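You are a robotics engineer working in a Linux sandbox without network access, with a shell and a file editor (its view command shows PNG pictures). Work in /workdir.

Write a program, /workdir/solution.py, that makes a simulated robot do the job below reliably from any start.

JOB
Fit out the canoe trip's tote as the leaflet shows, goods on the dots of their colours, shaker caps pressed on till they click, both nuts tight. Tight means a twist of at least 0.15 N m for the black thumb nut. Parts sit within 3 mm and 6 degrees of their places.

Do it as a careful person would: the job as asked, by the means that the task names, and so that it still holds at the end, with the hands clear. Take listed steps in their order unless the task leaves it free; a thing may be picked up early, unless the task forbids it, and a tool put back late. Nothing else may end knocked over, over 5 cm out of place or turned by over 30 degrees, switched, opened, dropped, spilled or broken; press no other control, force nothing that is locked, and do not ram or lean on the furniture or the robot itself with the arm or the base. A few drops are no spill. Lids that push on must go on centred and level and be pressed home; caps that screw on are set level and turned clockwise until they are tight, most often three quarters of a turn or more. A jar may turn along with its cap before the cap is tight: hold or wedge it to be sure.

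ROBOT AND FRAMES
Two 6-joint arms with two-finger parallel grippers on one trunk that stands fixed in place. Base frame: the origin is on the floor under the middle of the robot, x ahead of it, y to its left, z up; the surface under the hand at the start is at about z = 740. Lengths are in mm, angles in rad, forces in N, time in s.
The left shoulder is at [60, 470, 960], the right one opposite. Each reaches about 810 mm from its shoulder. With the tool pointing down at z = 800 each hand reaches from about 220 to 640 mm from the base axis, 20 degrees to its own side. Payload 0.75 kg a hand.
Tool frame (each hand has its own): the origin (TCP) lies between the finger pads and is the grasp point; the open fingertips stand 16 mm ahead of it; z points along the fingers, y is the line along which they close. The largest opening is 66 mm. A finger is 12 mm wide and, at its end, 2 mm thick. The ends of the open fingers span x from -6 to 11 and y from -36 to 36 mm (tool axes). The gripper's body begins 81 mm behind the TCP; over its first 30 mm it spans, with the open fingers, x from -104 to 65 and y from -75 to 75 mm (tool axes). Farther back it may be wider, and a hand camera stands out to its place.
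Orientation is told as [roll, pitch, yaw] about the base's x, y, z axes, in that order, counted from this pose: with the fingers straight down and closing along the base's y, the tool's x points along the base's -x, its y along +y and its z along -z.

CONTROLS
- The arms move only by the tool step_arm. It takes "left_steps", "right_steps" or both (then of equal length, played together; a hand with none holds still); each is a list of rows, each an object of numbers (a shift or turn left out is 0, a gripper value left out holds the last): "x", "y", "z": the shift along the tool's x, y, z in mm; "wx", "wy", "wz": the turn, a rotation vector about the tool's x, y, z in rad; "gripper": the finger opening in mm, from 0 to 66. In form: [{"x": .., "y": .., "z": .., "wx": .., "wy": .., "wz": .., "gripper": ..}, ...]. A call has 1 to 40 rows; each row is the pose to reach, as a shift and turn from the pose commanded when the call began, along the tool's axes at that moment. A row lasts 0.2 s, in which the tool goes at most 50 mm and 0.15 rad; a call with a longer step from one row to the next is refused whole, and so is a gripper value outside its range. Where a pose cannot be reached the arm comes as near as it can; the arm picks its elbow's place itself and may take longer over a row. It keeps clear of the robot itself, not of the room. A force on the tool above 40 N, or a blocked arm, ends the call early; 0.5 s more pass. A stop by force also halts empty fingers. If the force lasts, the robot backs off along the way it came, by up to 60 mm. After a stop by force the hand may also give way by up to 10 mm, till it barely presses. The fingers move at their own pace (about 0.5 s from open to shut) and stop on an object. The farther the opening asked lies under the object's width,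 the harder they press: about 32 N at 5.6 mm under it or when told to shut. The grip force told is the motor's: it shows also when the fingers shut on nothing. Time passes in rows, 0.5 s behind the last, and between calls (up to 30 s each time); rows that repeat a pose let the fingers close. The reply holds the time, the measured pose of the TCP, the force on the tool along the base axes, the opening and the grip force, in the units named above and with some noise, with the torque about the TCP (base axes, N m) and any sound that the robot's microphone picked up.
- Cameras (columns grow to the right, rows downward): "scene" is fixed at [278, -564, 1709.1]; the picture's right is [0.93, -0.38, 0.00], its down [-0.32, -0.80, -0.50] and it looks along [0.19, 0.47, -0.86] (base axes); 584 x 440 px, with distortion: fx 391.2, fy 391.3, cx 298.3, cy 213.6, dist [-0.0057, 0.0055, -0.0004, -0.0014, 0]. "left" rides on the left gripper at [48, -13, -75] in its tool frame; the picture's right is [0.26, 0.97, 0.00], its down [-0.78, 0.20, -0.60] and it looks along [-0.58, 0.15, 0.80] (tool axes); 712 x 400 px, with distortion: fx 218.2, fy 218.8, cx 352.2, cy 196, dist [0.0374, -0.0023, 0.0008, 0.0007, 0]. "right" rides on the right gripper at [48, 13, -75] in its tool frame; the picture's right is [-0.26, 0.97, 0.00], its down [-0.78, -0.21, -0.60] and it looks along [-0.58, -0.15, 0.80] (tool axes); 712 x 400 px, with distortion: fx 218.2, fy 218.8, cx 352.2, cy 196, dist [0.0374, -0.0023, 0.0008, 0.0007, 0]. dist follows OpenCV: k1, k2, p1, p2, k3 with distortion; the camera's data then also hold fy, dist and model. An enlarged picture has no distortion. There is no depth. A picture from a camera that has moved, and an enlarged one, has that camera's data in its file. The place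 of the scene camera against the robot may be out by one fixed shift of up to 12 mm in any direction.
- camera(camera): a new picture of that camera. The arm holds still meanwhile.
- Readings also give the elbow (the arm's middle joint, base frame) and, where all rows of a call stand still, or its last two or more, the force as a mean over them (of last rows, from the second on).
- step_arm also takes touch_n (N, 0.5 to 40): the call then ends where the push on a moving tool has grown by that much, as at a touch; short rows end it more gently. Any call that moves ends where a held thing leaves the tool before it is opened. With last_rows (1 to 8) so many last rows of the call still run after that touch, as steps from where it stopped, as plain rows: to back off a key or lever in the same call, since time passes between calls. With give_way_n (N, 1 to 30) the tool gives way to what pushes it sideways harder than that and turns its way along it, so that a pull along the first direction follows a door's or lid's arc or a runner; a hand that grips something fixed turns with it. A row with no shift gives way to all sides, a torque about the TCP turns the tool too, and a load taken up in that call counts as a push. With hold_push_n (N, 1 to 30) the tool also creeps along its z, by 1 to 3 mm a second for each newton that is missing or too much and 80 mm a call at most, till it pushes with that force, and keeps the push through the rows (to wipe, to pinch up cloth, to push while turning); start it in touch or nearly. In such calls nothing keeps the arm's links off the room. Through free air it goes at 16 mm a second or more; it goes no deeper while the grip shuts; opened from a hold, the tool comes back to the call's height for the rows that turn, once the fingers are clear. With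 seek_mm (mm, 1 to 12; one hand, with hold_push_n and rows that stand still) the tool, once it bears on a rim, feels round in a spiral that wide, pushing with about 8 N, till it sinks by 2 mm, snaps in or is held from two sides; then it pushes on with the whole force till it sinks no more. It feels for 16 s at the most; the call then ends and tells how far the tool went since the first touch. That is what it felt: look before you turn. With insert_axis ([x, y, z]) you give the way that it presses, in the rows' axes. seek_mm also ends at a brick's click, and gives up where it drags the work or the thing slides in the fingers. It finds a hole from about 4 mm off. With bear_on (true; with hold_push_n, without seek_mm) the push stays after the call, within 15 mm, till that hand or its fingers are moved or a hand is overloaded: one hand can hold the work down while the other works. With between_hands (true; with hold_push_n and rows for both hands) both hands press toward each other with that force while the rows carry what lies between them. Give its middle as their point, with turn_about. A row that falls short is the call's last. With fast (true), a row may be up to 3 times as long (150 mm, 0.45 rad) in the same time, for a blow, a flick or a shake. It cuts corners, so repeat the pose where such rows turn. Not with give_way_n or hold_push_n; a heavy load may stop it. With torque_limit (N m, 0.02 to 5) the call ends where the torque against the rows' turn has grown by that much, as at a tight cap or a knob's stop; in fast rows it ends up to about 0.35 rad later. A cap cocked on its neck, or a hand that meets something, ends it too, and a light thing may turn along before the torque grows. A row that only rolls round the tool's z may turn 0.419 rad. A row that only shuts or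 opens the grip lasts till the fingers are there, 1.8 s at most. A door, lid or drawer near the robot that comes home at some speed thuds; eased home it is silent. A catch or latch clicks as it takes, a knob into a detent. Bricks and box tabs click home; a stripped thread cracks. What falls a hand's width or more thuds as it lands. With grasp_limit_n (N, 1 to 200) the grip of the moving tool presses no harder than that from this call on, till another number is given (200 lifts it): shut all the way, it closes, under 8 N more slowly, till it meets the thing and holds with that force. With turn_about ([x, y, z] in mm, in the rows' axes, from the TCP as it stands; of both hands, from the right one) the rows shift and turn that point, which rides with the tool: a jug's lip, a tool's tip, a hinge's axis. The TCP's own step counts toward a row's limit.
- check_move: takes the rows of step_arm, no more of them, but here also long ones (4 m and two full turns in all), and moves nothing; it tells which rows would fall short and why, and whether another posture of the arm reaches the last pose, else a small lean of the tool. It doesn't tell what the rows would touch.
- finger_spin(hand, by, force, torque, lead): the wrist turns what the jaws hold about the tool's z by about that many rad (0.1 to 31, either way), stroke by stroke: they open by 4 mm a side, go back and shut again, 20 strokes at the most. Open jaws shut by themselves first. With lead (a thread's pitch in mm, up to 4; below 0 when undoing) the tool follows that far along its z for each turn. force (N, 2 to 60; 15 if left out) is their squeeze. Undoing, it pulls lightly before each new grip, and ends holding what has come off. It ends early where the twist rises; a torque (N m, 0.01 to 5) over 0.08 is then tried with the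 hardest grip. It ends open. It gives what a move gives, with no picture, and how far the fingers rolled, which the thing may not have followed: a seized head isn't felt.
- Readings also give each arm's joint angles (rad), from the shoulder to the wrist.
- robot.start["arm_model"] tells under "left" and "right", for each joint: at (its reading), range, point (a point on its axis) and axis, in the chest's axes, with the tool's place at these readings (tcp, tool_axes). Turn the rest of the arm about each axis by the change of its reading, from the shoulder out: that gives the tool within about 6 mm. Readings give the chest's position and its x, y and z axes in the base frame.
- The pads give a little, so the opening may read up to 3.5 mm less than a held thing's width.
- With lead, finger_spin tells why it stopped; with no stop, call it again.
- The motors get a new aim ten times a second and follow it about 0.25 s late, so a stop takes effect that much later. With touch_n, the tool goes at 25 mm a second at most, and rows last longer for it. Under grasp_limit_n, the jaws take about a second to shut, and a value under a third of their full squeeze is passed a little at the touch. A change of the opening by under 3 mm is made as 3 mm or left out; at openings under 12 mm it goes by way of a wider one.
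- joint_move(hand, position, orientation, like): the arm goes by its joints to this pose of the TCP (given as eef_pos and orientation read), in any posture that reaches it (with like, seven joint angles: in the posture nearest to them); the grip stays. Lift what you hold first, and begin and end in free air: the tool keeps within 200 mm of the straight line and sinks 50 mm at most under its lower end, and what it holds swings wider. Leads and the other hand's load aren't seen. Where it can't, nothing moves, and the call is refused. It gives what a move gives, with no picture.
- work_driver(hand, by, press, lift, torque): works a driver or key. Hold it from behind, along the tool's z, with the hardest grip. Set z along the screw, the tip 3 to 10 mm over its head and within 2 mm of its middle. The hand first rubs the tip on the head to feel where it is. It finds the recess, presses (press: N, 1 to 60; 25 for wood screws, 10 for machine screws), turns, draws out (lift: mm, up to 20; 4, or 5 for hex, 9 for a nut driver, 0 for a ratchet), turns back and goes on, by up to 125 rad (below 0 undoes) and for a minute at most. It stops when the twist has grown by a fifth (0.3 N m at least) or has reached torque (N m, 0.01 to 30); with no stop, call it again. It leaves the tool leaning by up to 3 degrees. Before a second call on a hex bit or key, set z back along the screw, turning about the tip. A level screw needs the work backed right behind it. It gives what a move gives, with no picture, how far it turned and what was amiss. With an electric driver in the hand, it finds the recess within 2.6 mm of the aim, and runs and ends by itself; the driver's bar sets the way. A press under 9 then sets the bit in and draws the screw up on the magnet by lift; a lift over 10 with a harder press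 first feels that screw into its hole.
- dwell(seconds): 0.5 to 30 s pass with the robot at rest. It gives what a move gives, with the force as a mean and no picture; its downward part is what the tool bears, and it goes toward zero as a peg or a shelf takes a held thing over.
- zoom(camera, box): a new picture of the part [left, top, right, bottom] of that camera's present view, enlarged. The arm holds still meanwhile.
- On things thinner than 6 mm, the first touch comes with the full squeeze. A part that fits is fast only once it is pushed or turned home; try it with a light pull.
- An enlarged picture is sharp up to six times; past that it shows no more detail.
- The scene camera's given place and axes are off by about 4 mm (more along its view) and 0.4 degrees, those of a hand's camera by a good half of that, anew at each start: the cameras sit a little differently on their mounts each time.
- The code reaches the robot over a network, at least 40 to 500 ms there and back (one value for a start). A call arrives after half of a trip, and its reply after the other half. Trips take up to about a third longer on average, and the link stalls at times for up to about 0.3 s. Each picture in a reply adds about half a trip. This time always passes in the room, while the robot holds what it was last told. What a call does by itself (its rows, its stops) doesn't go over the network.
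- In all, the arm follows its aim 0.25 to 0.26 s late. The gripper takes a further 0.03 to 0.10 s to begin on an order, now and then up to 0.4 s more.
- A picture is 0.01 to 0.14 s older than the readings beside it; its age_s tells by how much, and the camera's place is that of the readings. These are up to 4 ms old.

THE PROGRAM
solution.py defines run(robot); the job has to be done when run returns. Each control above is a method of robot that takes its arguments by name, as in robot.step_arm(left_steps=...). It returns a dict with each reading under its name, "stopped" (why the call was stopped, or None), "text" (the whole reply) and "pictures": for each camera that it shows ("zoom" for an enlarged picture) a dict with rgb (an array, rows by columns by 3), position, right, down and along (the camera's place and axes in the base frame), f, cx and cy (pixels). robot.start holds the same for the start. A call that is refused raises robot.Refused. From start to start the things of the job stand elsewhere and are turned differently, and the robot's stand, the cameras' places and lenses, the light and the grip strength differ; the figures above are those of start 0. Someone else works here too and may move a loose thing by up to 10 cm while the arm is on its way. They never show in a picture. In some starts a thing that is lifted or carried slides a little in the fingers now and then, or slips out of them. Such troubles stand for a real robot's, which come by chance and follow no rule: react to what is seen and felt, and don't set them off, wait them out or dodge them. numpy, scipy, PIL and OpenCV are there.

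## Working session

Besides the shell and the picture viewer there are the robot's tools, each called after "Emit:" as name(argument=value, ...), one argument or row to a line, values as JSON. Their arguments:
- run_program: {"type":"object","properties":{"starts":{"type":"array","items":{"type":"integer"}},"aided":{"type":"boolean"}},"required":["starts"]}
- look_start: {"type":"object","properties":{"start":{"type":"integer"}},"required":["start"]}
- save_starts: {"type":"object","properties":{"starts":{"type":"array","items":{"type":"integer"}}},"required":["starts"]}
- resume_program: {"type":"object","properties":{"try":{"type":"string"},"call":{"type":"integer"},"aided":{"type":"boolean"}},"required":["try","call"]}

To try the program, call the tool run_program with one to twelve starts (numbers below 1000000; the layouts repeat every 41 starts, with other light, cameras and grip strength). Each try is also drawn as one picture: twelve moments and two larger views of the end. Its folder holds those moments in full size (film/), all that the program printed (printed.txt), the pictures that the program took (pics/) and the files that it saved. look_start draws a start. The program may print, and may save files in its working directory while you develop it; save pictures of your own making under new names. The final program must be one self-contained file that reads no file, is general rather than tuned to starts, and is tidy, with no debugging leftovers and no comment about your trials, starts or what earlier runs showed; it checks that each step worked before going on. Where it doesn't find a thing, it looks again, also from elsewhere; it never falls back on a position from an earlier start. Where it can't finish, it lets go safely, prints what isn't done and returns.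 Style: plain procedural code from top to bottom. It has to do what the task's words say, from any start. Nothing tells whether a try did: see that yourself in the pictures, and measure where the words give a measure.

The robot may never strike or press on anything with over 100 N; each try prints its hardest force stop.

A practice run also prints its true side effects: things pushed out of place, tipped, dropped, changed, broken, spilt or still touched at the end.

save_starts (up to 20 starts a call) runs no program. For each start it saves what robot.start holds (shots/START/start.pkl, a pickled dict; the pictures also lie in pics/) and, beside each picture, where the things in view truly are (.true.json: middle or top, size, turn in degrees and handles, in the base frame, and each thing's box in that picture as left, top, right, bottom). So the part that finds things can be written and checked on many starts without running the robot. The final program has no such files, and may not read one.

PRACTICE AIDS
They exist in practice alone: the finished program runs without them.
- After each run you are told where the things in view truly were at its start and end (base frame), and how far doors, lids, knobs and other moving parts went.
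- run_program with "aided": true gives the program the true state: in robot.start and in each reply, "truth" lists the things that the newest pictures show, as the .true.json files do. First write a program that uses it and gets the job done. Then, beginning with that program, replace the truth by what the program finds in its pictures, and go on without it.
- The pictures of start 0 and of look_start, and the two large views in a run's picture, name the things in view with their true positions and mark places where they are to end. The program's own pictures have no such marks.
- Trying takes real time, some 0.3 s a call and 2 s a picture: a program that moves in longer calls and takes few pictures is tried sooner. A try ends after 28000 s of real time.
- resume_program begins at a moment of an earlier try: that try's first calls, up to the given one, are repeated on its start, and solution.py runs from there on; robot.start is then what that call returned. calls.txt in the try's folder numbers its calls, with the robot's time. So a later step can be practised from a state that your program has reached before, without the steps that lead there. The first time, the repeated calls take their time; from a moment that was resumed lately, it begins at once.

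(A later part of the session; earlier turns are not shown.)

```bash
cd /workdir/dev; ls; wc -l src/*; cat src/02_motion.py
```

```text
build.sh
cal1.py
cal2.py
d.sh
dry.py
dry2.py
dry3.py
e1.py
e2.py
e3.py
e4.py
e5.py
e6.py
e7.py
e8.py
ed.py
final_1227a.py
final_1227a2.py
final_1227g.py
flaskviews.pkl
geo.py
kfit.py
kin.py
lay.py
lg.py
lib0.py
lint.py
meas1.py
meas2.py
mk63.sh
mont.py
mv0.py
mv1.py
o1.txt
o2.txt
p1.py
p10.py
p11.py
p12.py
p13.py
p14.py
p15.py
p16.py
p17.py
p18.py
p19.py
p2.py
p20.py
p21.py
p3.py
p4.py
p5.py
p6.py
p7.py
p8.py
p9.py
plt.py
pnp.py
q1.py
q2.py
q20.py
q21.py
q22.py
q23.py
q24.py
q25.py
q26.py
q27.py
q28.py
q29.py
q3.py
q30.py
q31.py
q32.py
q33.py
q34.py
q35.py
q36.py
q37.py
q38.py
q39.py
q4.py
q40.py
q41.py
q42.py
q43.py
q44.py
q45.py
q46.py
q47.py
q48.py
q49.py
q5.py
q50.py
q51.py
q52.py
q53.py
q54.py
q55.py
q56.py
q57.py
q58.py
q59.py
q6.py
q60.py
q61.py
q62.py
q63.py
q64.py
q65.py
q66.py
q67.py
q7.py
q70.py
q71.py
q72.py
q73.py
q74.py
q75.py
q76.py
q77.py
q78.py
q79.py
q8.py
q80.py
q81.py
q9.py
r.sh
src
src_0226a
src_1226b
src_1226c
src_1226d
src_1226e
src_1227a
src_1227a2
src_1227b
src_1227c
src_1227d
src_1227e
src_1227f
src_1227g
src_1227h
src_1227i
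sv1.py
sv2.py
sv3.py
t1.py
t2.py
t3.py
t4.py
t5.py
t6.py
t7.py
t8.py
u1.py
u2.py
u3.py
u30.py
u31.py
u32.py
u4.py
u40.py
u41.py
u5.py
u50.py
u51.py
u52.py
u53.py
u6.py
u60.py
u61.py
u62.py
u63.py
u70.py
u71.py
ulib.py
wrap.py
   203 src/01_base.py
   190 src/02_motion.py
   269 src/03_shapes.py
   186 src/04_travel.py
   233 src/05_vision.py
   184 src/06_calib.py
   381 src/07_survey.py
   270 src/08_plan.py
   333 src/09_handle.py
   293 src/10_arrange.py
   298 src/11_steps.py
  2840 total
# ---------------------------------------------------------------- motion

PLAY = np.array([4.5, 12.0, 8.0, 3.0, 4.0, 4.0]) * 1e-3
STIFFNESS = np.array([85.0, 235.0, 210.0, 25.0, 85.0, 10.0])
OPEN = 66.0
SPREAD = np.random.default_rng(0).random(20000)


def note(reply):
    """Take in the readings of a reply."""
    STATE["text"] = reply["text"]
    STATE['calls'] = STATE.get('calls', -1) + 1; STATE['time'] = reply.get('time_s', STATE.get('time', 0))  #DBG
    if 'truth' in reply: STATE['truth'] = reply['truth']  #DBG
    for hand in HANDS:
        if hand + "_eef_pos" in reply:
            arm = ARMS[hand]
            axes = Rotation.from_euler("xyz", reply[hand + "_orientation"]).as_matrix() @ pointing_down(0.0)
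            arm["read"] = pose(reply[hand + "_eef_pos"], axes)
            arm["q"] = backward(hand, pose(arm["read"][:3, 3] + arm["bias"][:3], rot_about(arm["bias"][3:]) @ axes))
            arm["width"] = reply[hand + "_width"]
            arm["force"] = np.array(reply[hand + "_contact_force"])
            arm["torque"] = np.array(reply[hand + "_wrist_torque"])
            carry_along(hand)
    return reply


def carry_along(hand):
    held = ARMS[hand]["held"]
    if held is not None:
        held["pose"] = tool(hand) @ held["in hand"]


def wake(robot):
    STATE.clear()
    STATE["robot"] = robot
    THINGS.clear()
    MISSING.clear()
    for hand in HANDS:
        ARMS[hand] = {"trim": np.zeros(30), "stand": np.eye(4), "bias": np.zeros(6), "slack": np.zeros(6),
                      "held": None, "looks": 0}
    note(robot.start)
    for arm in ARMS.values():
        arm["aim"] = arm["q"].copy()


def tool(hand):
    return true_tool(hand, ARMS[hand]["q"])


def restart(hand):
    """After a stop, or a move that the robot made by itself, the command lies where the arm is."""
    ARMS[hand].update(aim=ARMS[hand]["q"].copy(), slack=np.zeros(6))


def play_rows(hand, path, pressing=False, **options):
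    """Send one row for each set of joint angles, leading each joint by the play that its friction takes up."""
    arm = ARMS[hand]
    while len(path):
        start = inverse(forward(hand, arm["aim"] + arm["slack"]))
        aim, slack, rows = arm["aim"], arm["slack"], []
        for q in path[:40]:
            lead = np.clip(slack + 4 * (q - aim), -PLAY, PLAY)
            step = twist_of(start @ forward(hand, q + lead))
            if rows and np.linalg.norm(step[3:]) > 2.6:
                break
            aim, slack = q, lead
            rows.append(dict(zip(("x", "y", "z", "wx", "wy", "wz"), map(float, step))))
        path = path[len(rows):]
        reply = note(STATE["robot"].step_arm(**{hand + "_steps": rows}, **options))
        arm.update(aim=aim if pressing else arm["q"].copy(), slack=slack)
        extra = [l for l in reply['text'].split('\n') if not l.startswith(('time_s', 'left_', 'right_', 'chest', 'stops so far')) and 'joints allow' not in l]  #DBG
        if extra: dbg('  !!', hand, extra)  #DBG
        if STATE.get('trace'): dbg('      rows', hand, len(rows), 'miss', tool(hand)[:3, 3] - true_tool(hand, aim)[:3, 3], 'F', arm['force'], 'w', arm['width'])  #DBG
        if reply["stopped"] or "out of reach" in reply["text"]:
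            restart(hand)
            return False
        if len(path):
            path = [*paced(hand, [arm["aim"], path[0]], 25.0), *path[1:]]
    return True


def paced(hand, path, pace):
    """Fill in a path of joint angles so that no row is longer than pace, with a gentle start and end."""
    path = np.array(path)
    fine = np.concatenate([np.linspace(a, b, 2 + int(np.abs(b - a).max() / 0.05))[1:] for a, b in zip(path, path[1:])])
    fine = np.vstack([path[:1], fine])
    poses = [forward(hand, q) for q in fine]
    steps = [max(np.linalg.norm(b[:3, 3] - a[:3, 3]) / pace,
                 np.linalg.norm(b[:3, :3] - a[:3, :3]) / 1.414 / (pace / 330),
                 1e-6) for a, b in zip(poses, poses[1:])]
    along = np.concatenate([[0], np.cumsum(steps)])
    count = int(along[-1] + (2.0 if along[-1] > 0.5 else 1.0))
    weights = np.minimum(1.0, np.minimum(np.arange(count), np.arange(count)[::-1]) * 0.5 + 0.5)
    marks = np.cumsum(weights) / weights.sum() * along[-1]
    return [np.array([np.interp(mark, along, joint) for joint in fine.T]) for mark in marks]


def sweep(hand, path, pace=30.0, **options):
    return play_rows(hand, paced(hand, [ARMS[hand]["aim"], *path], pace), **options)


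def line_to(hand, A, B, spacing=10.0):
    """Joint angles along the straight line from A to B, or None where it leaves the arm's reach."""
    count = 1 + int(max(np.linalg.norm(B[:3, 3] - A[:3, 3]), 150 * np.linalg.norm(turn_of(inverse(A) @ B))) / spacing)
    path = [joints_for(hand, between(A, B, (i + 1) / count), -0.07) for i in range(count)]
    if any(q is None for q in path) or any(np.abs(a - b).max() > 1 for a, b in zip(path, path[1:])):
        return None
    return path


def posture(hand, T):
    q = joints_for(hand, T, -0.07)
    if q is None:
        raise Trouble(f"the {hand} hand can't reach its place")
    return q


def aimed(hand):
    return true_tool(hand, ARMS[hand]["aim"])


def glide(hand, T, pace=15.0, **options):
    """Move the tool along a straight line to T."""
    path = line_to(hand, aimed(hand), T, min(pace, 10.0))
    if path is None:
        raise Trouble(f"the {hand} hand can't reach along its line")
    return sweep(hand, path, pace, **options)


def set_fingers(hand, width, **options):
    """Open or shut the fingers while the arm keeps its command."""
    note(STATE["robot"].step_arm(**{hand + "_steps": [{"gripper": float(width)}] * 3}, **options))


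def close_on(hand, width):
    """Bring the fingers gently up to a thing of that width, then squeeze it."""
    openings = [width + 2, width - 1.5, width - 4.5] if width > 16 else []
    note(STATE["robot"].step_arm(**{hand + "_steps": [{"gripper": float(w)} for w in openings + [0, 0, 0]]}))


def press(hand, point, forces):
    """Push straight down at a point with each force in turn until a snap is heard, and ease off again.

    Each joint is sent as far beyond its place as its share of the load bends it, so nothing pushes sideways.
    """
    arm = ARMS[hand]
    start, local, heard = arm["q"].copy(), apply(inverse(tool(hand)), point), False
    levers = np.array([point[2] - apply(true_tool(hand, start + 1e-4 * unit), local)[2] for unit in np.eye(6)]) / 0.1
    for force in forces:
        goal = start + force * levers / STIFFNESS
        went = play_rows(hand, [*np.linspace(arm["aim"], goal, 6)[1:], goal], pressing=True)
        heard = "snap" in STATE["text"]
        dbg('    press', force, apply(tool(hand), local) - point, arm['force'])  #DBG
        if heard or not went:
            break
    play_rows(hand, np.linspace(arm["aim"], arm["q"], 6)[1:])
    return heard


def roll(hand, by, step, **options):
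    """Turn the wrist alone, clockwise as the hand sees it; returns whether it went all the way."""
    aim = ARMS[hand]["aim"]
    goal = aim + (0, 0, 0, 0, 0, -SIDE[hand] * by)
    return play_rows(hand, [*np.linspace(aim, goal, 2 + int(abs(by) / step))[1:], goal, goal], pressing=True, **options)


def settle(hand, T, marks, within, way=UP):
    """Bring the tool down to T so that the marks (tool frame) are right to within that much sideways.

    A joint stops most evenly when it has been running, so every try comes from above with a slight turn that
    keeps all joints moving. What is left of the miss is averaged over the tries and taken out.
    """
    arm, goal, middle = ARMS[hand], posture(hand, T), apply(T, np.mean(marks, axis=0))
    starts = [joints_for(hand, pose(middle + 13 * way, rot_about(0.035 * turn - 0.0175)) @ pose(-middle) @ T, -0.15)
              for turn in SPREAD[:180].reshape(-1, 3)]
    run = max((goal - q for q in starts if q is not None),
              key=lambda run: np.abs(run / (5, 9, 9, 13, 13, 3)).min(), default=0 * goal)
    for attempt in range(14):
        rows = paced(hand, [arm["aim"], goal - run], 15.0)
        rows += [goal - run * t for t in (1.0, 0.72, 0.46, 0.24, 0.08, 0.0)]
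        if not play_rows(hand, rows, pressing=True):
            raise Trouble(f"the {hand} hand met something")
        arm["aim"] = arm["aim"] + (arm["q"] - arm["aim"]) / min(attempt + 1.3, 4)
        miss = apply(tool(hand), marks) - apply(T, marks)
        allowed = within * (1 + 0.08 * attempt)
        if np.linalg.norm(miss[:, :2], axis=1).max() < allowed and np.abs(miss[:, 2]).max() < 0.6 + allowed:
            break
    dbg('    settle', hand, attempt + 1, np.linalg.norm(miss[:, :2], axis=1).max(), miss[:, 2])  #DBG
```

```bash
cd /workdir/dev; cat src/04_travel.py; cat q80.py; cat q81.py
```

```text
# ---------------------------------------------------------------- keeping clear

FAR = 30.0
BASE = solids_of([{"kind": "base", "pose": np.eye(4)}])


def skin(corners, step):
    """Points about step apart on a convex solid, its corners and edges first."""
    count = int(2 * np.ptp(corners, axis=0).max() / step) + 1
    shares = np.array([(i, j, count - i - j) for i in range(count + 1) for j in range(count + 1 - i)]) / count
    shares = shares[np.argsort(-(shares == 0).sum(1), kind="stable")]
    points = np.einsum("sk,fkj->sfj", shares, corners[ConvexHull(corners).simplices]).reshape(-1, 3)
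    return points[np.unique(np.floor(points / step), axis=0, return_index=True)[1]]


def skin_of(thing):
    form = SHAPES[thing["kind"]]
    if "skin" not in form:
        form["skin"] = np.vstack([skin(corners, max(6.0, radius / 7 if radius > 150 else min(11.0, radius / 7)))
                                  for corners, radius in zip(form["corners"], form["radii"])])
    return form["skin"]


def gaps(points, solids):
    """How far each of the points stays from the solids, up to FAR."""
    planes, low, high = solids[0], points.min(0), points.max(0)
    nearest = planes[..., :3] @ ((low + high) / 2) + planes[..., 3] - np.abs(planes[..., :3]) @ ((high - low) / 2)
    planes = planes[nearest.max(1, initial=-FAR) < FAR].transpose(1, 0, 2).reshape(-1, 4).astype(np.float32)
    depths = planes[:, :3] @ points.T.astype(np.float32) + planes[:, 3:]
    return depths.reshape(PLANES, -1, len(points)).max(0).min(0, initial=FAR)


def gap(points, solids):
    return float(gaps(points, solids).min())


def room_for(parts, solids):
    return min(gap(apply(part["pose"], skin_of(part)), solids) for part in parts)


def off_base(hand, q):
    """How far the back of the arm stays from the wall, and the hand from the robot's own base.

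    The hand counts both where it truly is and where the arm's controller reckons it.
    """
    back = SHOULDER[hand] + rot_z(-SIDE[hand] * q[0]) @ rot_y(q[1]) @ (UPPER_ARM[2] * UP)
    tools = [T for T in (forward(hand, q), true_tool(hand, q)) if T[0, 3] < 430]
    return min([room_for(hand_parts(hand, T, OPEN), BASE) for T in tools]
               + [gap(back[None], solids_of(named("table"), 50.0))])


def obstacles(hand):
    """The solids that this hand has to keep clear of."""
    things = solids_of(all_but(THINGS, ARMS[hand]["held"]))
    return tuple(np.concatenate(pair) for pair in zip(things, solids_of(other_arm(hand), 8.0)))


def moving_parts(hand, q):
    parts, held = arm_parts(hand, q, ARMS[hand]["width"]), ARMS[hand]["held"]
    if held is not None:
        parts.append({"kind": held["kind"], "pose": parts[2]["pose"] @ held["in hand"]})
    return parts[:3] + parts[4:]


def clearance(hand, q, solids):
    return min(room_for(moving_parts(hand, q), solids), off_base(hand, q))


def leans_by(hand, q):
    """How far the held thing is from upright at these joint angles."""
    held = ARMS[hand]["held"]
    return math.pi if held is None else tilt_of(true_tool(hand, q) @ held["in hand"])


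def leg(hand, a, b):
    """Joint angles from a to b, straight if one lies over the other; an upright thing in the hand stays upright."""
    A, B = true_tool(hand, a), true_tool(hand, b)
    plumb = np.linalg.norm(A[:2, 3] - B[:2, 3]) < 5 and line_to(hand, A, B, 15.0)
    if plumb:
        return [a] + plumb
    count, held = 1 + int(np.abs((b - a) * (600, 600, 450, 250, 250, 150)).max() / 12), ARMS[hand]["held"]
    path = list(np.linspace(a, b, count + 1))
    if max(leans_by(hand, a), leans_by(hand, b)) < 0.6:
        ups = [forward(hand, q)[:3, :3] @ held["in hand"][:3, 2] for q in path]
        for i in range(1, count):
            T, up = forward(hand, path[i]), ups[0] + (ups[-1] - ups[0]) * i / count
            axes = rot_about(np.cross(ups[i], up)) @ T[:3, :3]
            path[i] = backward(hand, pose(T[:3, 3] + WRIST_TO_TCP * (axes[:, 2] - T[:3, 2]), axes))
    return path


def leg_is_clear(hand, path, solids, ends, spare):
    """Whether the arm can follow the path with room to spare; over its ends it need have no more room than there."""
    path = np.array(path)
    if not in_range(path, -0.1) or np.abs(np.diff(path, axis=0)).max() > 0.4:
        return False
    for q in path[np.argsort(SPREAD[:len(path)])]:
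        place = true_tool(hand, q)[:2, 3]
        wanted = min([spare] + [room - 1.5 + 0.2 * np.linalg.norm(place - end[:2]) for end, room in ends])
        if clearance(hand, q, solids) < wanted:
            return False
    return True


def raised(hand, q, rise):
    """Joint angles for the tool that much higher, leaning and drawn in as far as the arm's reach asks."""
    T = true_tool(hand, q)
    out = heading(outward(hand, T))
    for k in range(60):
        axes = rot_about(np.cross(out, UP) * min(0.0175 * k, 0.28)) @ T[:3, :3]
        higher = joints_for(hand, pose(T[:3, 3] + rise * UP - 7.5 * max(0, k - 16) * out, axes), -0.05)
        if higher is not None and np.abs(higher - q).max() < 1.5:
            return higher
    return None


def route(hand, start, goal, spare=27.0):
    """The legs of a clear way between two postures, over all that stands on the table; None if there is none.

    Long things are carried high over the studs, since their ends dip when they turn in the fingers.
    """
    solids, known, rng, held = obstacles(hand), {}, np.random.default_rng(3), ARMS[hand]["held"]
    start = np.clip(start, JOINT_LOW - 0.09 * LEEWAY, JOINT_HIGH + 0.09 * LEEWAY)
    ends = [(true_tool(hand, q)[:3, 3], clearance(hand, q, solids)) for q in (start, goal)]

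    def legs_through(*stops):
        stops = [start] + [q for q in stops if q is not None] + [goal]
        for a, b in zip(stops, stops[1:]):
            key = a.tobytes() + b.tobytes()
            if key not in known:
                path = leg(hand, a, b)
                known[key] = path if leg_is_clear(hand, path, solids, ends, spare) else None
            if known[key] is None:
                return None
        return [known[a.tobytes() + b.tobytes()] for a, b in zip(stops, stops[1:])]

    rises, above = np.array([0, 25, 55, 90, 130, 180, 240]), []
    ceiling = TABLE + (125 if held is None else 235 if held["kind"] in SPANS else 160)
    for q in (start, goal):
        lowest = min(apply(part["pose"], skin_of(part))[:, 2].min() for part in moving_parts(hand, q))
        least = max(0.0, ceiling - lowest) if np.linalg.norm(ends[0][0] - ends[1][0]) > 90 else 0.0
        above.append([raised(hand, q, rise) if rise else None for rise in least + rises])
    for i, j in sorted(np.ndindex(len(rises), len(rises)), key=sum):
        legs = legs_through(above[0][i], above[1][j])
        if legs:
            return legs
    for _ in range(150):
        a, b = (side[rng.integers(5)] for side in above)
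        middle = raised(hand, (start + goal) / 2 + rng.normal(size=6) * (0.3, 0.15, 0.3, 0, 0, 0.5),
                        rng.uniform(40, 220))
        if middle is not None and leans_by(hand, middle) < 0.45 + 2 * max(leans_by(hand, q) for q in (start, goal)):
            legs = legs_through(a, middle, b)
            if legs:
                return legs
    return route(hand, start, goal, 0.45 * spare) if spare > 2 else None


def follow(hand, legs):
    pace = 40.0 if ARMS[hand]["held"] is None else 25.0
    if not play_rows(hand, [q for path in legs for q in paced(hand, path, pace) + [path[-1]]]):
        raise Trouble(f"the {hand} hand was stopped on its way")


def parking(hand):
    return joints_for(hand, pose((290, 430 * SIDE[hand], 1090), pointing_down(0.0)))


def park(hand):
    """Draw the hand back to its own side, high above everything."""
    if np.abs(ARMS[hand]["q"] - parking(hand)).max() > 0.15:
        legs = route(hand, ARMS[hand]["aim"], parking(hand))
        if legs is None:
            raise Trouble(f"the {hand} hand can't draw back")
        follow(hand, legs)


def travel(hand, goal):
    """Take the hand to a posture by a clear way, with the other one out of that way unless it holds something."""
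    if ARMS[OTHER[hand]]["held"] is None:
        park(OTHER[hand])
    legs = route(hand, ARMS[hand]["aim"], goal)
    if legs is None:
        raise Trouble(f"the {hand} hand finds no clear way")
    follow(hand, legs)


from lg import *
state('068_start300/trouble813'); tote=named('tote')[0]
nut=max(named('nut'),key=lambda n:-n['pose'][1,3]); plan=next_carry(nut,seat_site(nut,tote,stud_seat(-1))); h=plan['hand']
pl=source_of(nut); goal=posture(h,shifted(plan['from']['pose']@plan['grip'],pl['rise']*UP)); print(h,np.round(ARMS[h]['aim'],2),np.round(goal,2))
legs=route(h,ARMS[h]['aim'],goal); rows=[q for path in legs for q in paced(h,path,40.)+[path[-1]]]
prev=ARMS[h]['aim']; slack=ARMS[h]['slack']; P=forward(h,prev+slack)
for k,q in enumerate(rows):
    slack=np.clip(slack+4*(q-prev),-PLAY,PLAY); Q=forward(h,q+slack); d=twist_of(inverse(P)@Q); print(k+1,np.round(q,2),round(np.linalg.norm(d[:3]),1),round(np.linalg.norm(d[3:]),3)); prev,P=q,Q
from lg import *
L,V=load('068_start301')
for c in (521,523,535,537,549): v=V[c]; print(c,np.round(v['q'],2),np.round(v['tool'][:3,3]),[np.round(t['pose'][:3,3],1).tolist() for t in v['things'] if t['name']=='salt shaker'])
state('068_start301/k11'); t=named('salt shaker')[0]; h='right'; out=outward(h,t['pose']); t['pose']=flat(806.47,-272.5,out)
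grip,short=tip_grip(t,h); t['in hand']=inverse(grip); ARMS[h]['held']=t; place=source_of(t)
print(np.round(joints_for(h,t['pose']@grip),2))
for k in range(10):
    N=shifted(t['pose'],-5*k*heading(out)); print(k,round(gap(apply(N,skin_of(t)),place['finger solids']),1),[np.round(backward(h,inverse(ARMS[h]['stand'])@over(h,N,z)),2).tolist() for z in (-2,6)],[joints_for(h,over(h,N,z),-0.06) is not None for z in (-2,6)])
```

```bash
cd /workdir/dev; cat src/01_base.py; cat src/10_arrange.py
```

```text
"""Fit out the canoe trip's tote: dividers, goods, shaker caps, carrying bar and thumb nuts.

Poses are 4 x 4 matrices in the base frame, lengths are in mm and angles in rad. A thing is a dict with
its kind, its name and its pose; its frame lies at the middle of its foot, with z up.
"""
import itertools
import math
import pickle, time, traceback  #DBG

import cv2
import numpy as np
from scipy.ndimage import gaussian_filter, median_filter
from scipy.optimize import least_squares, linear_sum_assignment
from scipy.spatial import ConvexHull
from scipy.spatial.transform import Rotation

TABLE = 740.0
HANDS = ("left", "right")
SIDE = {"left": 1.0, "right": -1.0}
OTHER = {"left": "right", "right": "left"}
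UP = np.array([0.0, 0.0, 1.0])

STATE = {}
ARMS = {}
THINGS = []
MISSING = []
LOG = []  #DBG
def dbg(*a):  #DBG
    with open('dbg.txt', 'a') as f: print(f"[{STATE.get('calls', 0)} {STATE.get('time', 0):.0f}s]", *[np.round(v, 2).tolist() if isinstance(v, (np.ndarray, float, np.floating)) else v for v in a], file=f)  #DBG
def six(T): return np.r_[T[:3, 3], np.degrees(turn_of(T))]  #DBG


class Trouble(Exception):
    """A step did not come out as it should."""


# ---------------------------------------------------------------- poses

def rot_x(a):
    c, s = math.cos(a), math.sin(a)
    return np.array([[1.0, 0, 0], [0, c, -s], [0, s, c]])


def rot_y(a):
    c, s = math.cos(a), math.sin(a)
    return np.array([[c, 0, s], [0, 1.0, 0], [-s, 0, c]])


def rot_z(a):
    c, s = math.cos(a), math.sin(a)
    return np.array([[c, -s, 0], [s, c, 0], [0, 0, 1.0]])


def rot_about(w):
    angle = math.sqrt(w[0] ** 2 + w[1] ** 2 + w[2] ** 2)
    if angle < 1e-15:
        return np.eye(3)
    k = np.array([[0, -w[2], w[1]], [w[2], 0, -w[0]], [-w[1], w[0], 0]]) / angle
    return np.eye(3) + math.sin(angle) * k + (1 - math.cos(angle)) * k @ k


def pose(place=(0, 0, 0), axes=None):
    T = np.eye(4)
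    T[:3, 3] = place
    if axes is not None:
        T[:3, :3] = axes
    return T


def flat(x, y, yaw=0.0, z=TABLE):
    return pose((x, y, z), rot_z(yaw))


def inverse(T):
    return pose(-T[:3, :3].T @ T[:3, 3], T[:3, :3].T)


def apply(T, points):
    return np.asarray(points, float) @ T[:3, :3].T + T[:3, 3]


def shifted(T, by):
    return pose(T[:3, 3] + by, T[:3, :3])


def turn_of(T):
    return Rotation.from_matrix(T[:3, :3]).as_rotvec()


def twist_of(T):
    return np.concatenate([T[:3, 3], turn_of(T)])


def twisted(x):
    return pose(x[:3], rot_about(x[3:6]))


def yaw_of(T):
    return math.atan2(T[1, 0], T[0, 0])


def tilt_of(T):
    return math.acos(min(1.0, max(-1.0, T[2, 2])))


def heading(a):
    return np.array([math.cos(a), math.sin(a), 0.0])


def between(A, B, t):
    return pose(A[:3, 3] + t * (B[:3, 3] - A[:3, 3]), A[:3, :3] @ rot_about(t * turn_of(inverse(A) @ B)))


def pointing_down(yaw, lean=0.0):
    """Tool axes with the camera looking toward yaw, and the fingers leaning that way by lean."""
    return rot_z(yaw) @ rot_y(math.pi - lean)


# ---------------------------------------------------------------- kinematics

UPPER_ARM = np.array([60.0, 0.0, 300.0])
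FOREARM = 300.0
WRIST_TO_TCP = 200.0
SHOULDER = {hand: np.array([60.0, 470.0 * SIDE[hand], 960.0]) for hand in HANDS}
JOINT_LOW = np.array([-2.9, -1.7, 0.5, -2.2, 0.2, -2.92])
JOINT_HIGH = np.array([2.9, 1.205, 2.75, 2.2, 2.12, 2.92])
LEEWAY = np.array([1.0, 0.05, 1.0, 1.0, 0.5, 1.0])
MOUNT = {hand: pose((47.72, -12.63 * SIDE[hand], -75.0),
                    rot_z(-math.pi / 2 - 0.2587 * SIDE[hand]) @ rot_x(0.6395) @ rot_z(math.pi)) for hand in HANDS}


def outward(hand, P):
    """The direction from a hand's shoulder to a place, seen from above."""
    return math.atan2(P[1, 3] - SHOULDER[hand][1], P[0, 3] - SHOULDER[hand][0])


def links(hand, q):
    """The elbow, the wrist and the tool pose at these six joint angles."""
    way = -SIDE[hand]
    axes = rot_z(way * q[0]) @ rot_y(q[1])
    elbow = SHOULDER[hand] + axes @ UPPER_ARM
    axes = axes @ rot_y(q[2])
    wrist = elbow + FOREARM * axes[:, 2]
    axes = axes @ rot_z(way * q[3]) @ rot_y(q[4]) @ rot_z(way * q[5])
    return elbow, wrist, pose(wrist + WRIST_TO_TCP * axes[:, 2], axes)


def forward(hand, q):
    return links(hand, q)[2]


def backward(hand, T):
    """The joint angles, elbow up, for a tool pose; beyond its reach the arm is taken as stretched."""
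    way = -SIDE[hand]
    x, y, z = T[:3, 3] - WRIST_TO_TCP * T[:3, 2] - SHOULDER[hand]
    upper, crook = math.hypot(UPPER_ARM[0], UPPER_ARM[2]), math.atan2(UPPER_ARM[0], UPPER_ARM[2])
    bend = math.acos(min(1.0, max(-1.0, (x * x + y * y + z * z - upper ** 2 - FOREARM ** 2) / (2 * upper * FOREARM))))
    swing = math.atan2(y, x)
    lift = (math.atan2(math.hypot(x, y), z) - crook
            - math.atan2(FOREARM * math.sin(bend), upper + FOREARM * math.cos(bend)))
    W = (rot_z(swing) @ rot_y(lift + bend + crook)).T @ T[:3, :3]
    return np.array([way * swing, lift, bend + crook, way * math.atan2(W[1, 2], W[0, 2]),
                     math.acos(min(1.0, max(-1.0, W[2, 2]))), way * math.atan2(W[2, 1], -W[2, 0])])


def joint_errors(q, trim):
    """How far the links truly stand from the motors' readings: offsets, sag under their weight and gearing."""
    fore = q[1] + q[2]
    on_wrist = 0.7 * (math.sin(fore) * math.cos(q[4]) + math.cos(fore) * math.sin(q[4]) * math.cos(q[3]))
    on_elbow = 3.7 * math.sin(fore) + on_wrist
    on_shoulder = 6.4 * math.sin(q[1] + 0.2) + on_elbow
    on_roll = -0.7 * math.sin(fore) * math.sin(q[4]) * math.sin(q[3])
    load = np.array([0.0, on_shoulder - 7, on_elbow - 3.5, on_roll, on_wrist, 0.0])
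    return trim[0:6] + trim[12:18] * load + trim[18:24] * (q - (0.7, 0.4, 1.2, 0.0, 1.3, 0.0))


def true_stand(hand, trim):
    return shifted(twisted(trim[24:30]), SHOULDER[hand]) @ pose(-SHOULDER[hand])


def true_tool(hand, q, trim=None):
    if trim is None:
        return ARMS[hand]["stand"] @ forward(hand, q + joint_errors(q, ARMS[hand]["trim"]))
    return true_stand(hand, trim) @ forward(hand, q + joint_errors(q, trim))


def true_mount(hand, trim=None):
    return MOUNT[hand] @ twisted((ARMS[hand]["trim"] if trim is None else trim)[6:12])


def in_range(q, spare):
    return (q > JOINT_LOW + spare * LEEWAY).all() and (q < JOINT_HIGH - spare * LEEWAY).all()


def joints_for(hand, T, spare=0.0):
    """The motor angles that truly put the tool at T, or None where that is out of reach."""
    real = backward(hand, inverse(ARMS[hand]["stand"]) @ T)
    if real[2] < JOINT_LOW[2] - 0.1:
        return None
    q = real - joint_errors(real - ARMS[hand]["trim"][:6], ARMS[hand]["trim"])
    return q if in_range(q, spare) else None


# ---------------------------------------------------------------- bringing the tote within reach

LOW = ("bar", "cap", "nut")


def off_tote(points, W):
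    """How far the points stay from the tote at W, seen from above."""
    x, y, _ = np.abs(apply(inverse(W), points)).T
    return np.minimum(np.hypot(np.maximum(x - 139.5, 0), np.maximum(y - 73.5, 0)),
                      np.hypot(np.maximum(x - 153.5, 0), np.maximum(y - 13, 0))).min()


def in_the_way(thing, P, stops, spare=0.0):
    """Whether the thing at P would be touched by the tote on its way, or lie too near it for the hand in the end."""
    points = apply(P, skin_of(thing))
    return (any(off_tote(points, W) < 14 + spare for W in stops[1:])
            or thing["kind"] in LOW and off_tote([P[:3, 3]], stops[-1]) < 66 + spare)


def stops_to(W):
    return [between(named("tote")[0]["pose"], W, t) for t in np.linspace(0, 1, 8)]


def blockers_of(stops):
    return [thing for thing in loose_things() if in_the_way(thing, thing["pose"], stops)]


def drag_grip(stops):
    """The hand and the grip on a long wall with which the tote can be slid through the stops, or None."""
    tote = named("tote")[0]
    solids = solids_of(all_but(THINGS, tote, *blockers_of(stops)))
    choices = [(lean, x, y, turn) for lean in np.radians(range(-30, 31, 10)) for x in (-95, -45, -20, 20, 45, 95)
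               for y in (-68.5, 68.5) for turn in (0.0, math.pi)]
    for lean, x, y, turn in sorted(choices, key=lambda choice: choice[0] ** 2 + (choice[1] / 250) ** 2):
        grip = flat(x, y, turn, 0.0) @ grip_at(0, 40, lean)
        if gap(apply(grip, skin_of({"kind": "left palm"})), solids_of([dict(tote, pose=np.eye(4))])) < 8:
            continue
        for hand in HANDS:
            tools = [W @ grip for W in stops]
            tools = [shifted(tools[0], 60 * UP), *tools, shifted(tools[-1], 60 * UP)]
            path = [joints_for(hand, T, 0.08) for T in tools]
            if (all(q is not None for q in path) and np.abs(np.diff(path, axis=0)).max() < 0.8
                    and all(min(room_for(arm_parts(hand, q, 30.0)[:3], solids), off_base(hand, q)) > 8 for q in path)):
                return hand, grip
    return None


def work_cost(W, sources, limit):
    """How awkward the hardest steps would be with the tote a little beyond W; more than limit if they can't be done."""
    tote = dict(named("tote")[0], pose=shifted(W, (6, 0, 0)))
    goods = [{"kind": kind, "pose": tote["pose"] @ pose(dot)} for (kind, *_), dot in zip(GOODS.values(), DOTS)]
    around_it = [tote] + named("leaflet")
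    jobs = [("nut", flat(x, 0, 0, POST + 16)) for x in (-STUD_X, STUD_X)]
    jobs += [("short divider", flat(-np.sign(W[1, 0]) * PITCH, 0, math.pi / 2, FLOOR)),
             ("long divider", flat(0, 0, 0, FLOOR))]
    targets = [seat_site({"kind": kind}, tote, seat, around_it) for kind, seat in jobs + [("bar", flat(0, 0, 0, POST))]]
    targets += [seat_site(good, tote, pose(dot), around_it + goods)
                for good, dot in zip(goods, DOTS) if dot[1] * W[0, 1] > 0]
    total = 0.0
    for target in targets:
        plan = best_carry(sources.get(target["thing"]["kind"], target), target, limit - total)
        if plan is None:
            return limit + 1
        total += plan["cost"]
    return total


def work_place():
    """The pose for the tote that makes the job easiest, counting the trouble of getting it there."""
    now, edge_x = named("tote")[0]["pose"], named("table")[0]["pose"][0, 3]
    square = math.copysign(math.pi / 2, yaw_of(now))
    fixed = np.vstack([apply(thing["pose"], skin_of(thing))
                       for thing in named("rack") + named("leaflet") + named("long divider")])
    sources = {name: source_of(named(name)[0]) for name in ("long divider", "short divider")}
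    places = [flat(edge_x + x, y, square + turn) for x in range(95, 270, 20) for y in range(-70, 111, 20)
              for turn in np.radians((0, -12, -24, 12))]
    choices = [(0.4 * len(blockers_of(stops_to(now))), now)]
    for W in places:
        studs = apply(W, [(-STUD_X, 0, 0), (STUD_X, 0, 0)])
        if (max(min(np.linalg.norm((stud - SHOULDER[hand])[:2]) for hand in HANDS) for stud in studs) < 550
                and on_table(apply(W, skin_of({"kind": "tote"})), 15, 430)):
            stops = stops_to(W)
            if all(off_tote(fixed, stop) > 10 for stop in stops[2:]):
                choices.append((0.5 + 0.4 * len(blockers_of(stops)) + np.linalg.norm(W[:3, 3] - now[:3, 3]) / 1000, W))
    limit, best = 9.0, None
    for bother, W in sorted(choices, key=lambda choice: choice[0] + np.linalg.norm(choice[1][:2, 3] - (390, 50)) / 100):
        cost = bother + work_cost(W, sources, limit - bother) if bother < limit else limit
        if cost < limit and (W is now or drag_grip(stops_to(W))):
            limit, best = cost, W
    if best is None:
        raise Trouble("there is no place for the tote where the hands reach all of it")
    dbg('work place', len(choices), limit, best[:2, 3], math.degrees(yaw_of(best)), best is now)  #DBG
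    return best


def aside_plan(thing, stops, neighbours):
    """The best carry of a thing to a free spot out of the tote's way and far from the neighbours."""
    source, among = source_of(thing), [dict(named("tote")[0], pose=stops[-1])]
    target = seat_site(thing, among[0], flat(0, 0, z=POST), among)
    spots = [P for P in free_spots(thing) if not in_the_way(thing, P, stops, 8.0)
             and all(np.linalg.norm(P[:3, 3] - other["pose"][:3, 3]) > 250 for other in neighbours)]
    spots.sort(key=lambda P: np.linalg.norm(P[:3, 3] - thing["pose"][:3, 3])
               + 5 * min(beyond(hand, P) for hand in HANDS))
    best, limit = None, 6.0
    for number, P in enumerate(spots[:80]):
        spot = site(thing, P, None)
        plan = best_carry(source, spot, limit - 0.02 * number)
        onward = plan and (best_carry(spot, target, limit - plan["cost"]) if thing["kind"] == "bar" else {"cost": 0.0})
        if onward:
            best, limit = plan, plan["cost"] + onward["cost"] + 0.02 * number
    if best is None:
        raise Trouble(f"there is no room to put the {thing['name']} aside")
    return best


def move_aside(thing, stops, *neighbours):
    plan = aside_plan(thing, stops, neighbours)
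    dbg('aside', thing['name'], plan['hand'], plan['cost'], six(plan['grip']), six(plan['to']['pose']))  #DBG
    take(thing, plan)
    set_down(plan["hand"], plan["to"]["pose"], None)


def drag_tote(W):
    """Slide the tote over the table to W by one of its long walls."""
    tote = named("tote")[0]
    found = drag_grip(stops_to(W))
    if found is None:
        raise Trouble("no hand can slide the tote")
    hand, grip = found
    dbg('drag', hand, six(grip))  #DBG
    grasp(tote, hand, grip, 30.0, 60.0, 10.0)
    path = [posture(hand, over(hand, stop, 1.5)) for stop in stops_to(W)]
    went = sweep(hand, path, 8.0) and sweep(hand, path[-1:], 4.0) and sweep(hand, path[-1:], 4.0)
    level(tote)
    dbg('   dragged to', six(inverse(W) @ tote['pose']), ARMS[hand]['force'])  #DBG
    let_go(hand, 36.0, 60.0)
    if not went:
        raise Trouble("the tote doesn't slide")
    watch(hand, apply(tote["pose"], DOTS), 0 * UP)
    view = snap(hand, corners_of(tote))
    which, places = find_dots(view, tote["pose"][:3, 3], 50, yaw_of(tote["pose"]) + np.radians(range(-24, 25, 4)))
    if len(which) >= 4:
        tote["pose"] = laid_on(DOTS[which], places)
    fit_standing([view], tote)
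    dbg('   is at', six(inverse(W) @ tote['pose']))  #DBG


def arrange():
    """Bring the tote to where the hands reach all of it, and move aside what is in its way."""
    tote, W = named("tote")[0], work_place()
    for _ in range(10):
        goal = tote["pose"] if off_by(tote, W, [(-STUD_X, 0, 0), (STUD_X, 0, 0)])[0] < 10 else W
        blockers = blockers_of(stops_to(goal))
        hemmed = next((thing for thing in blockers if not can_take(thing)), None)
        if hemmed:
            side = apply(inverse(tote["pose"]), hemmed["pose"][:3, 3])[1]
            goal = tote["pose"] @ pose((0, -math.copysign(20, side), 0))
            blockers = [thing for thing in blockers_of(stops_to(goal)) if off_tote(corners_of(thing), goal) < 6]
        if blockers:
            move_aside(blockers[0], stops_to(goal))
        elif goal is tote["pose"]:
            return
        else:
            drag_tote(goal)


# ---------------------------------------------------------------- bringing loose things within reach

def tip_grip(thing, hand):
    """The grip with the very fingertips that comes least short of a far thing's middle, and by how much."""
    place = source_of(thing)
    for short in range(10):
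        for lean in np.radians(range(50, 70)):
            grip = pose((-short, 0, HOLDS[thing["kind"]][1][-1]), pointing_down(0.0, lean)) @ pose((-3, 0, -16))
            q = joints_for(hand, thing["pose"] @ grip)
            if q is not None and room_at(place, hand, q) > 4.5:
                return grip, short
    raise Trouble(f"no hand can reach the {thing['name']}")


def draw_nearer(thing):
    """Pinch a thing at the end of the arm's reach, and draw it in just over the table."""
    hand, place = nearest_hand(thing["pose"]), source_of(thing)
    out = outward(hand, thing["pose"])
    thing["pose"] = flat(*thing["pose"][:2, 3], out)
    stands = [joints_for(hand, thing["pose"] @ grip_at(-back, HOLDS[thing["kind"]][3] + 25, 1.05))
              for back in range(0, 60, 5)]
    if all(q is None for q in stands):
        raise Trouble(f"no hand can reach the {thing['name']}")
    travel(hand, next(q for q in stands if q is not None))
    fit_standing([snap(hand, corners_of(thing), 15)], thing, 4.0)
    grip, short = tip_grip(thing, hand)
    dbg('tip grip', short, six(grip), thing['pose'][:3, 3])  #DBG
    grasp(thing, hand, grip, OPEN, place["rise"], math.sqrt(HOLDS[thing["kind"]][2] ** 2 - 4 * short ** 2))
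    P = thing["pose"]
    thing["home"] = (P, None)
    for _ in range(9):
        nearer = shifted(P, -5 * heading(out))
        if (gap(apply(nearer, skin_of(thing)), place["finger solids"]) > 6
                and all(joints_for(hand, over(hand, nearer, height), -0.06) is not None for height in (-2, 6))):
            P = nearer
    lift(hand, 6)
    sweep(hand, [posture(hand, over(hand, P, 6))], 5.0)
    lower(hand, P, -2, 3.0)
    leave(hand, P, None)


def look_closely(thing):
    """Look at a thing that has fallen from near, to tell its top from its foot and whether it is askew."""
    hand, middle = nearest_hand(thing["pose"]), middle_of(thing)
    park(OTHER[hand])
    points = apply(middle, 1.3 * (skin_of(thing)[::7] - HOLDS[thing["kind"]][3] / 2 * UP)) + 3 * UP
    watch(hand, points, middle[:3, 1] if "divider" in thing["kind"] else UP, 200.0)
    views = [snap(hand, corners_of(thing), 40)]
    starts, tries = [thing["pose"]] + [upside_down(thing)] * (thing["kind"] != "bar"), []
    if thing["name"] in GOODS and lies(thing):
        forget(thing)
        starts = [either_way(thing, thing["pose"], views)[1]]
        THINGS.append(thing)
    for thing["pose"] in starts:
        share, count = fit_askew(views, thing, 2.0)
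        tries.append(((share - 0.3) * count, share, thing["pose"]))
        dbg('    closely', thing['name'], share, count, six(thing['pose']))  #DBG
    _, share, thing["pose"] = max(tries, key=lambda entry: entry[0])
    if share < 0.4:
        raise Trouble(f"the {thing['name']} isn't where it seemed to be")
    thing["askew"] = "divider" in thing["kind"] or tilt_of(thing["pose"]) > 0.06 or thing["pose"][2, 3] > TABLE + 4


def pick_up(thing, places=()):
    """Lift a thing that lies askew, in whatever grip a hand can get on it; returns that hand."""
    for _ in range(4):
        plan = pick_plan(thing, None, places)
        if plan:
            hand, grip, opening, width = plan
            dbg('pick up', thing['name'], hand, six(grip), width, six(thing['pose'] @ grip))  #DBG
            grasp(thing, hand, grip, opening, APPROACH, width)
            lift(hand, 60)
            return hand
        make_way(thing)
    raise Trouble(f"no hand gets at the {thing['name']}")


def set_right():
    """Stand up again what has fallen over; a divider goes from where it lies right to its place."""
    for thing in loose_things():
        if thing.get("askew"):
            look_closely(thing)
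        if thing.get("askew") and "divider" not in thing["kind"]:
            put_back(pick_up(thing))


def make_way(thing):
    """Where no hand can carry a thing: lay the bar elsewhere, move a neighbour aside, or draw the thing nearer.

    A wooden thing that is still hemmed in counts as askew from then on, so that any grip will do.
    """
    stops = stops_to(named("tote")[0]["pose"])
    if can_take(thing):
        if thing["kind"] != "bar":
            raise Trouble(f"no hand can bring the {thing['name']} to its place")
        return move_aside(thing, stops)
    for other in all_but(loose_things(), thing):
        near = np.linalg.norm(other["pose"][:3, 3] - thing["pose"][:3, 3]) < 250
        if near and not other.get("askew") and can_take(other) and can_take(thing, other):
            return move_aside(other, stops, thing)
    if thing.get("on") or thing.get("askew"):
        raise Trouble(f"no hand can reach the {thing['name']}")
    if thing["kind"] in ROUND:
        return draw_nearer(thing)
    thing["askew"] = True


def fetch(thing, base, seat):
    """Bring the thing into a hand that can take it to its seat; returns that hand and the seat as turned for it."""
    for _ in range(7):
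        target = seat_site(thing, base, seat)
        if thing.get("askew"):
            hand, P, _ = bring_round(pick_up(thing, [target]), [target])
            return hand, inverse(base["pose"]) @ P
        plan = next_carry(thing, target)
        if plan is None:
            make_way(thing)
            continue
        dbg('plan', thing['name'], plan['hand'], plan['cost'], 180 - math.degrees(tilt_of(plan['grip'])), plan['onto'] is not target, plan['to']['pose'][:3, 3])  #DBG
        turned = inverse(base["pose"]) @ plan["to"]["pose"]
        take(thing, plan)
        if plan["onto"] is target:
            return plan["hand"], turned
        set_down(plan["hand"], plan["to"]["pose"], plan["onto"]["base"])
    raise Trouble(f"the {thing['name']} doesn't get to its place")
```

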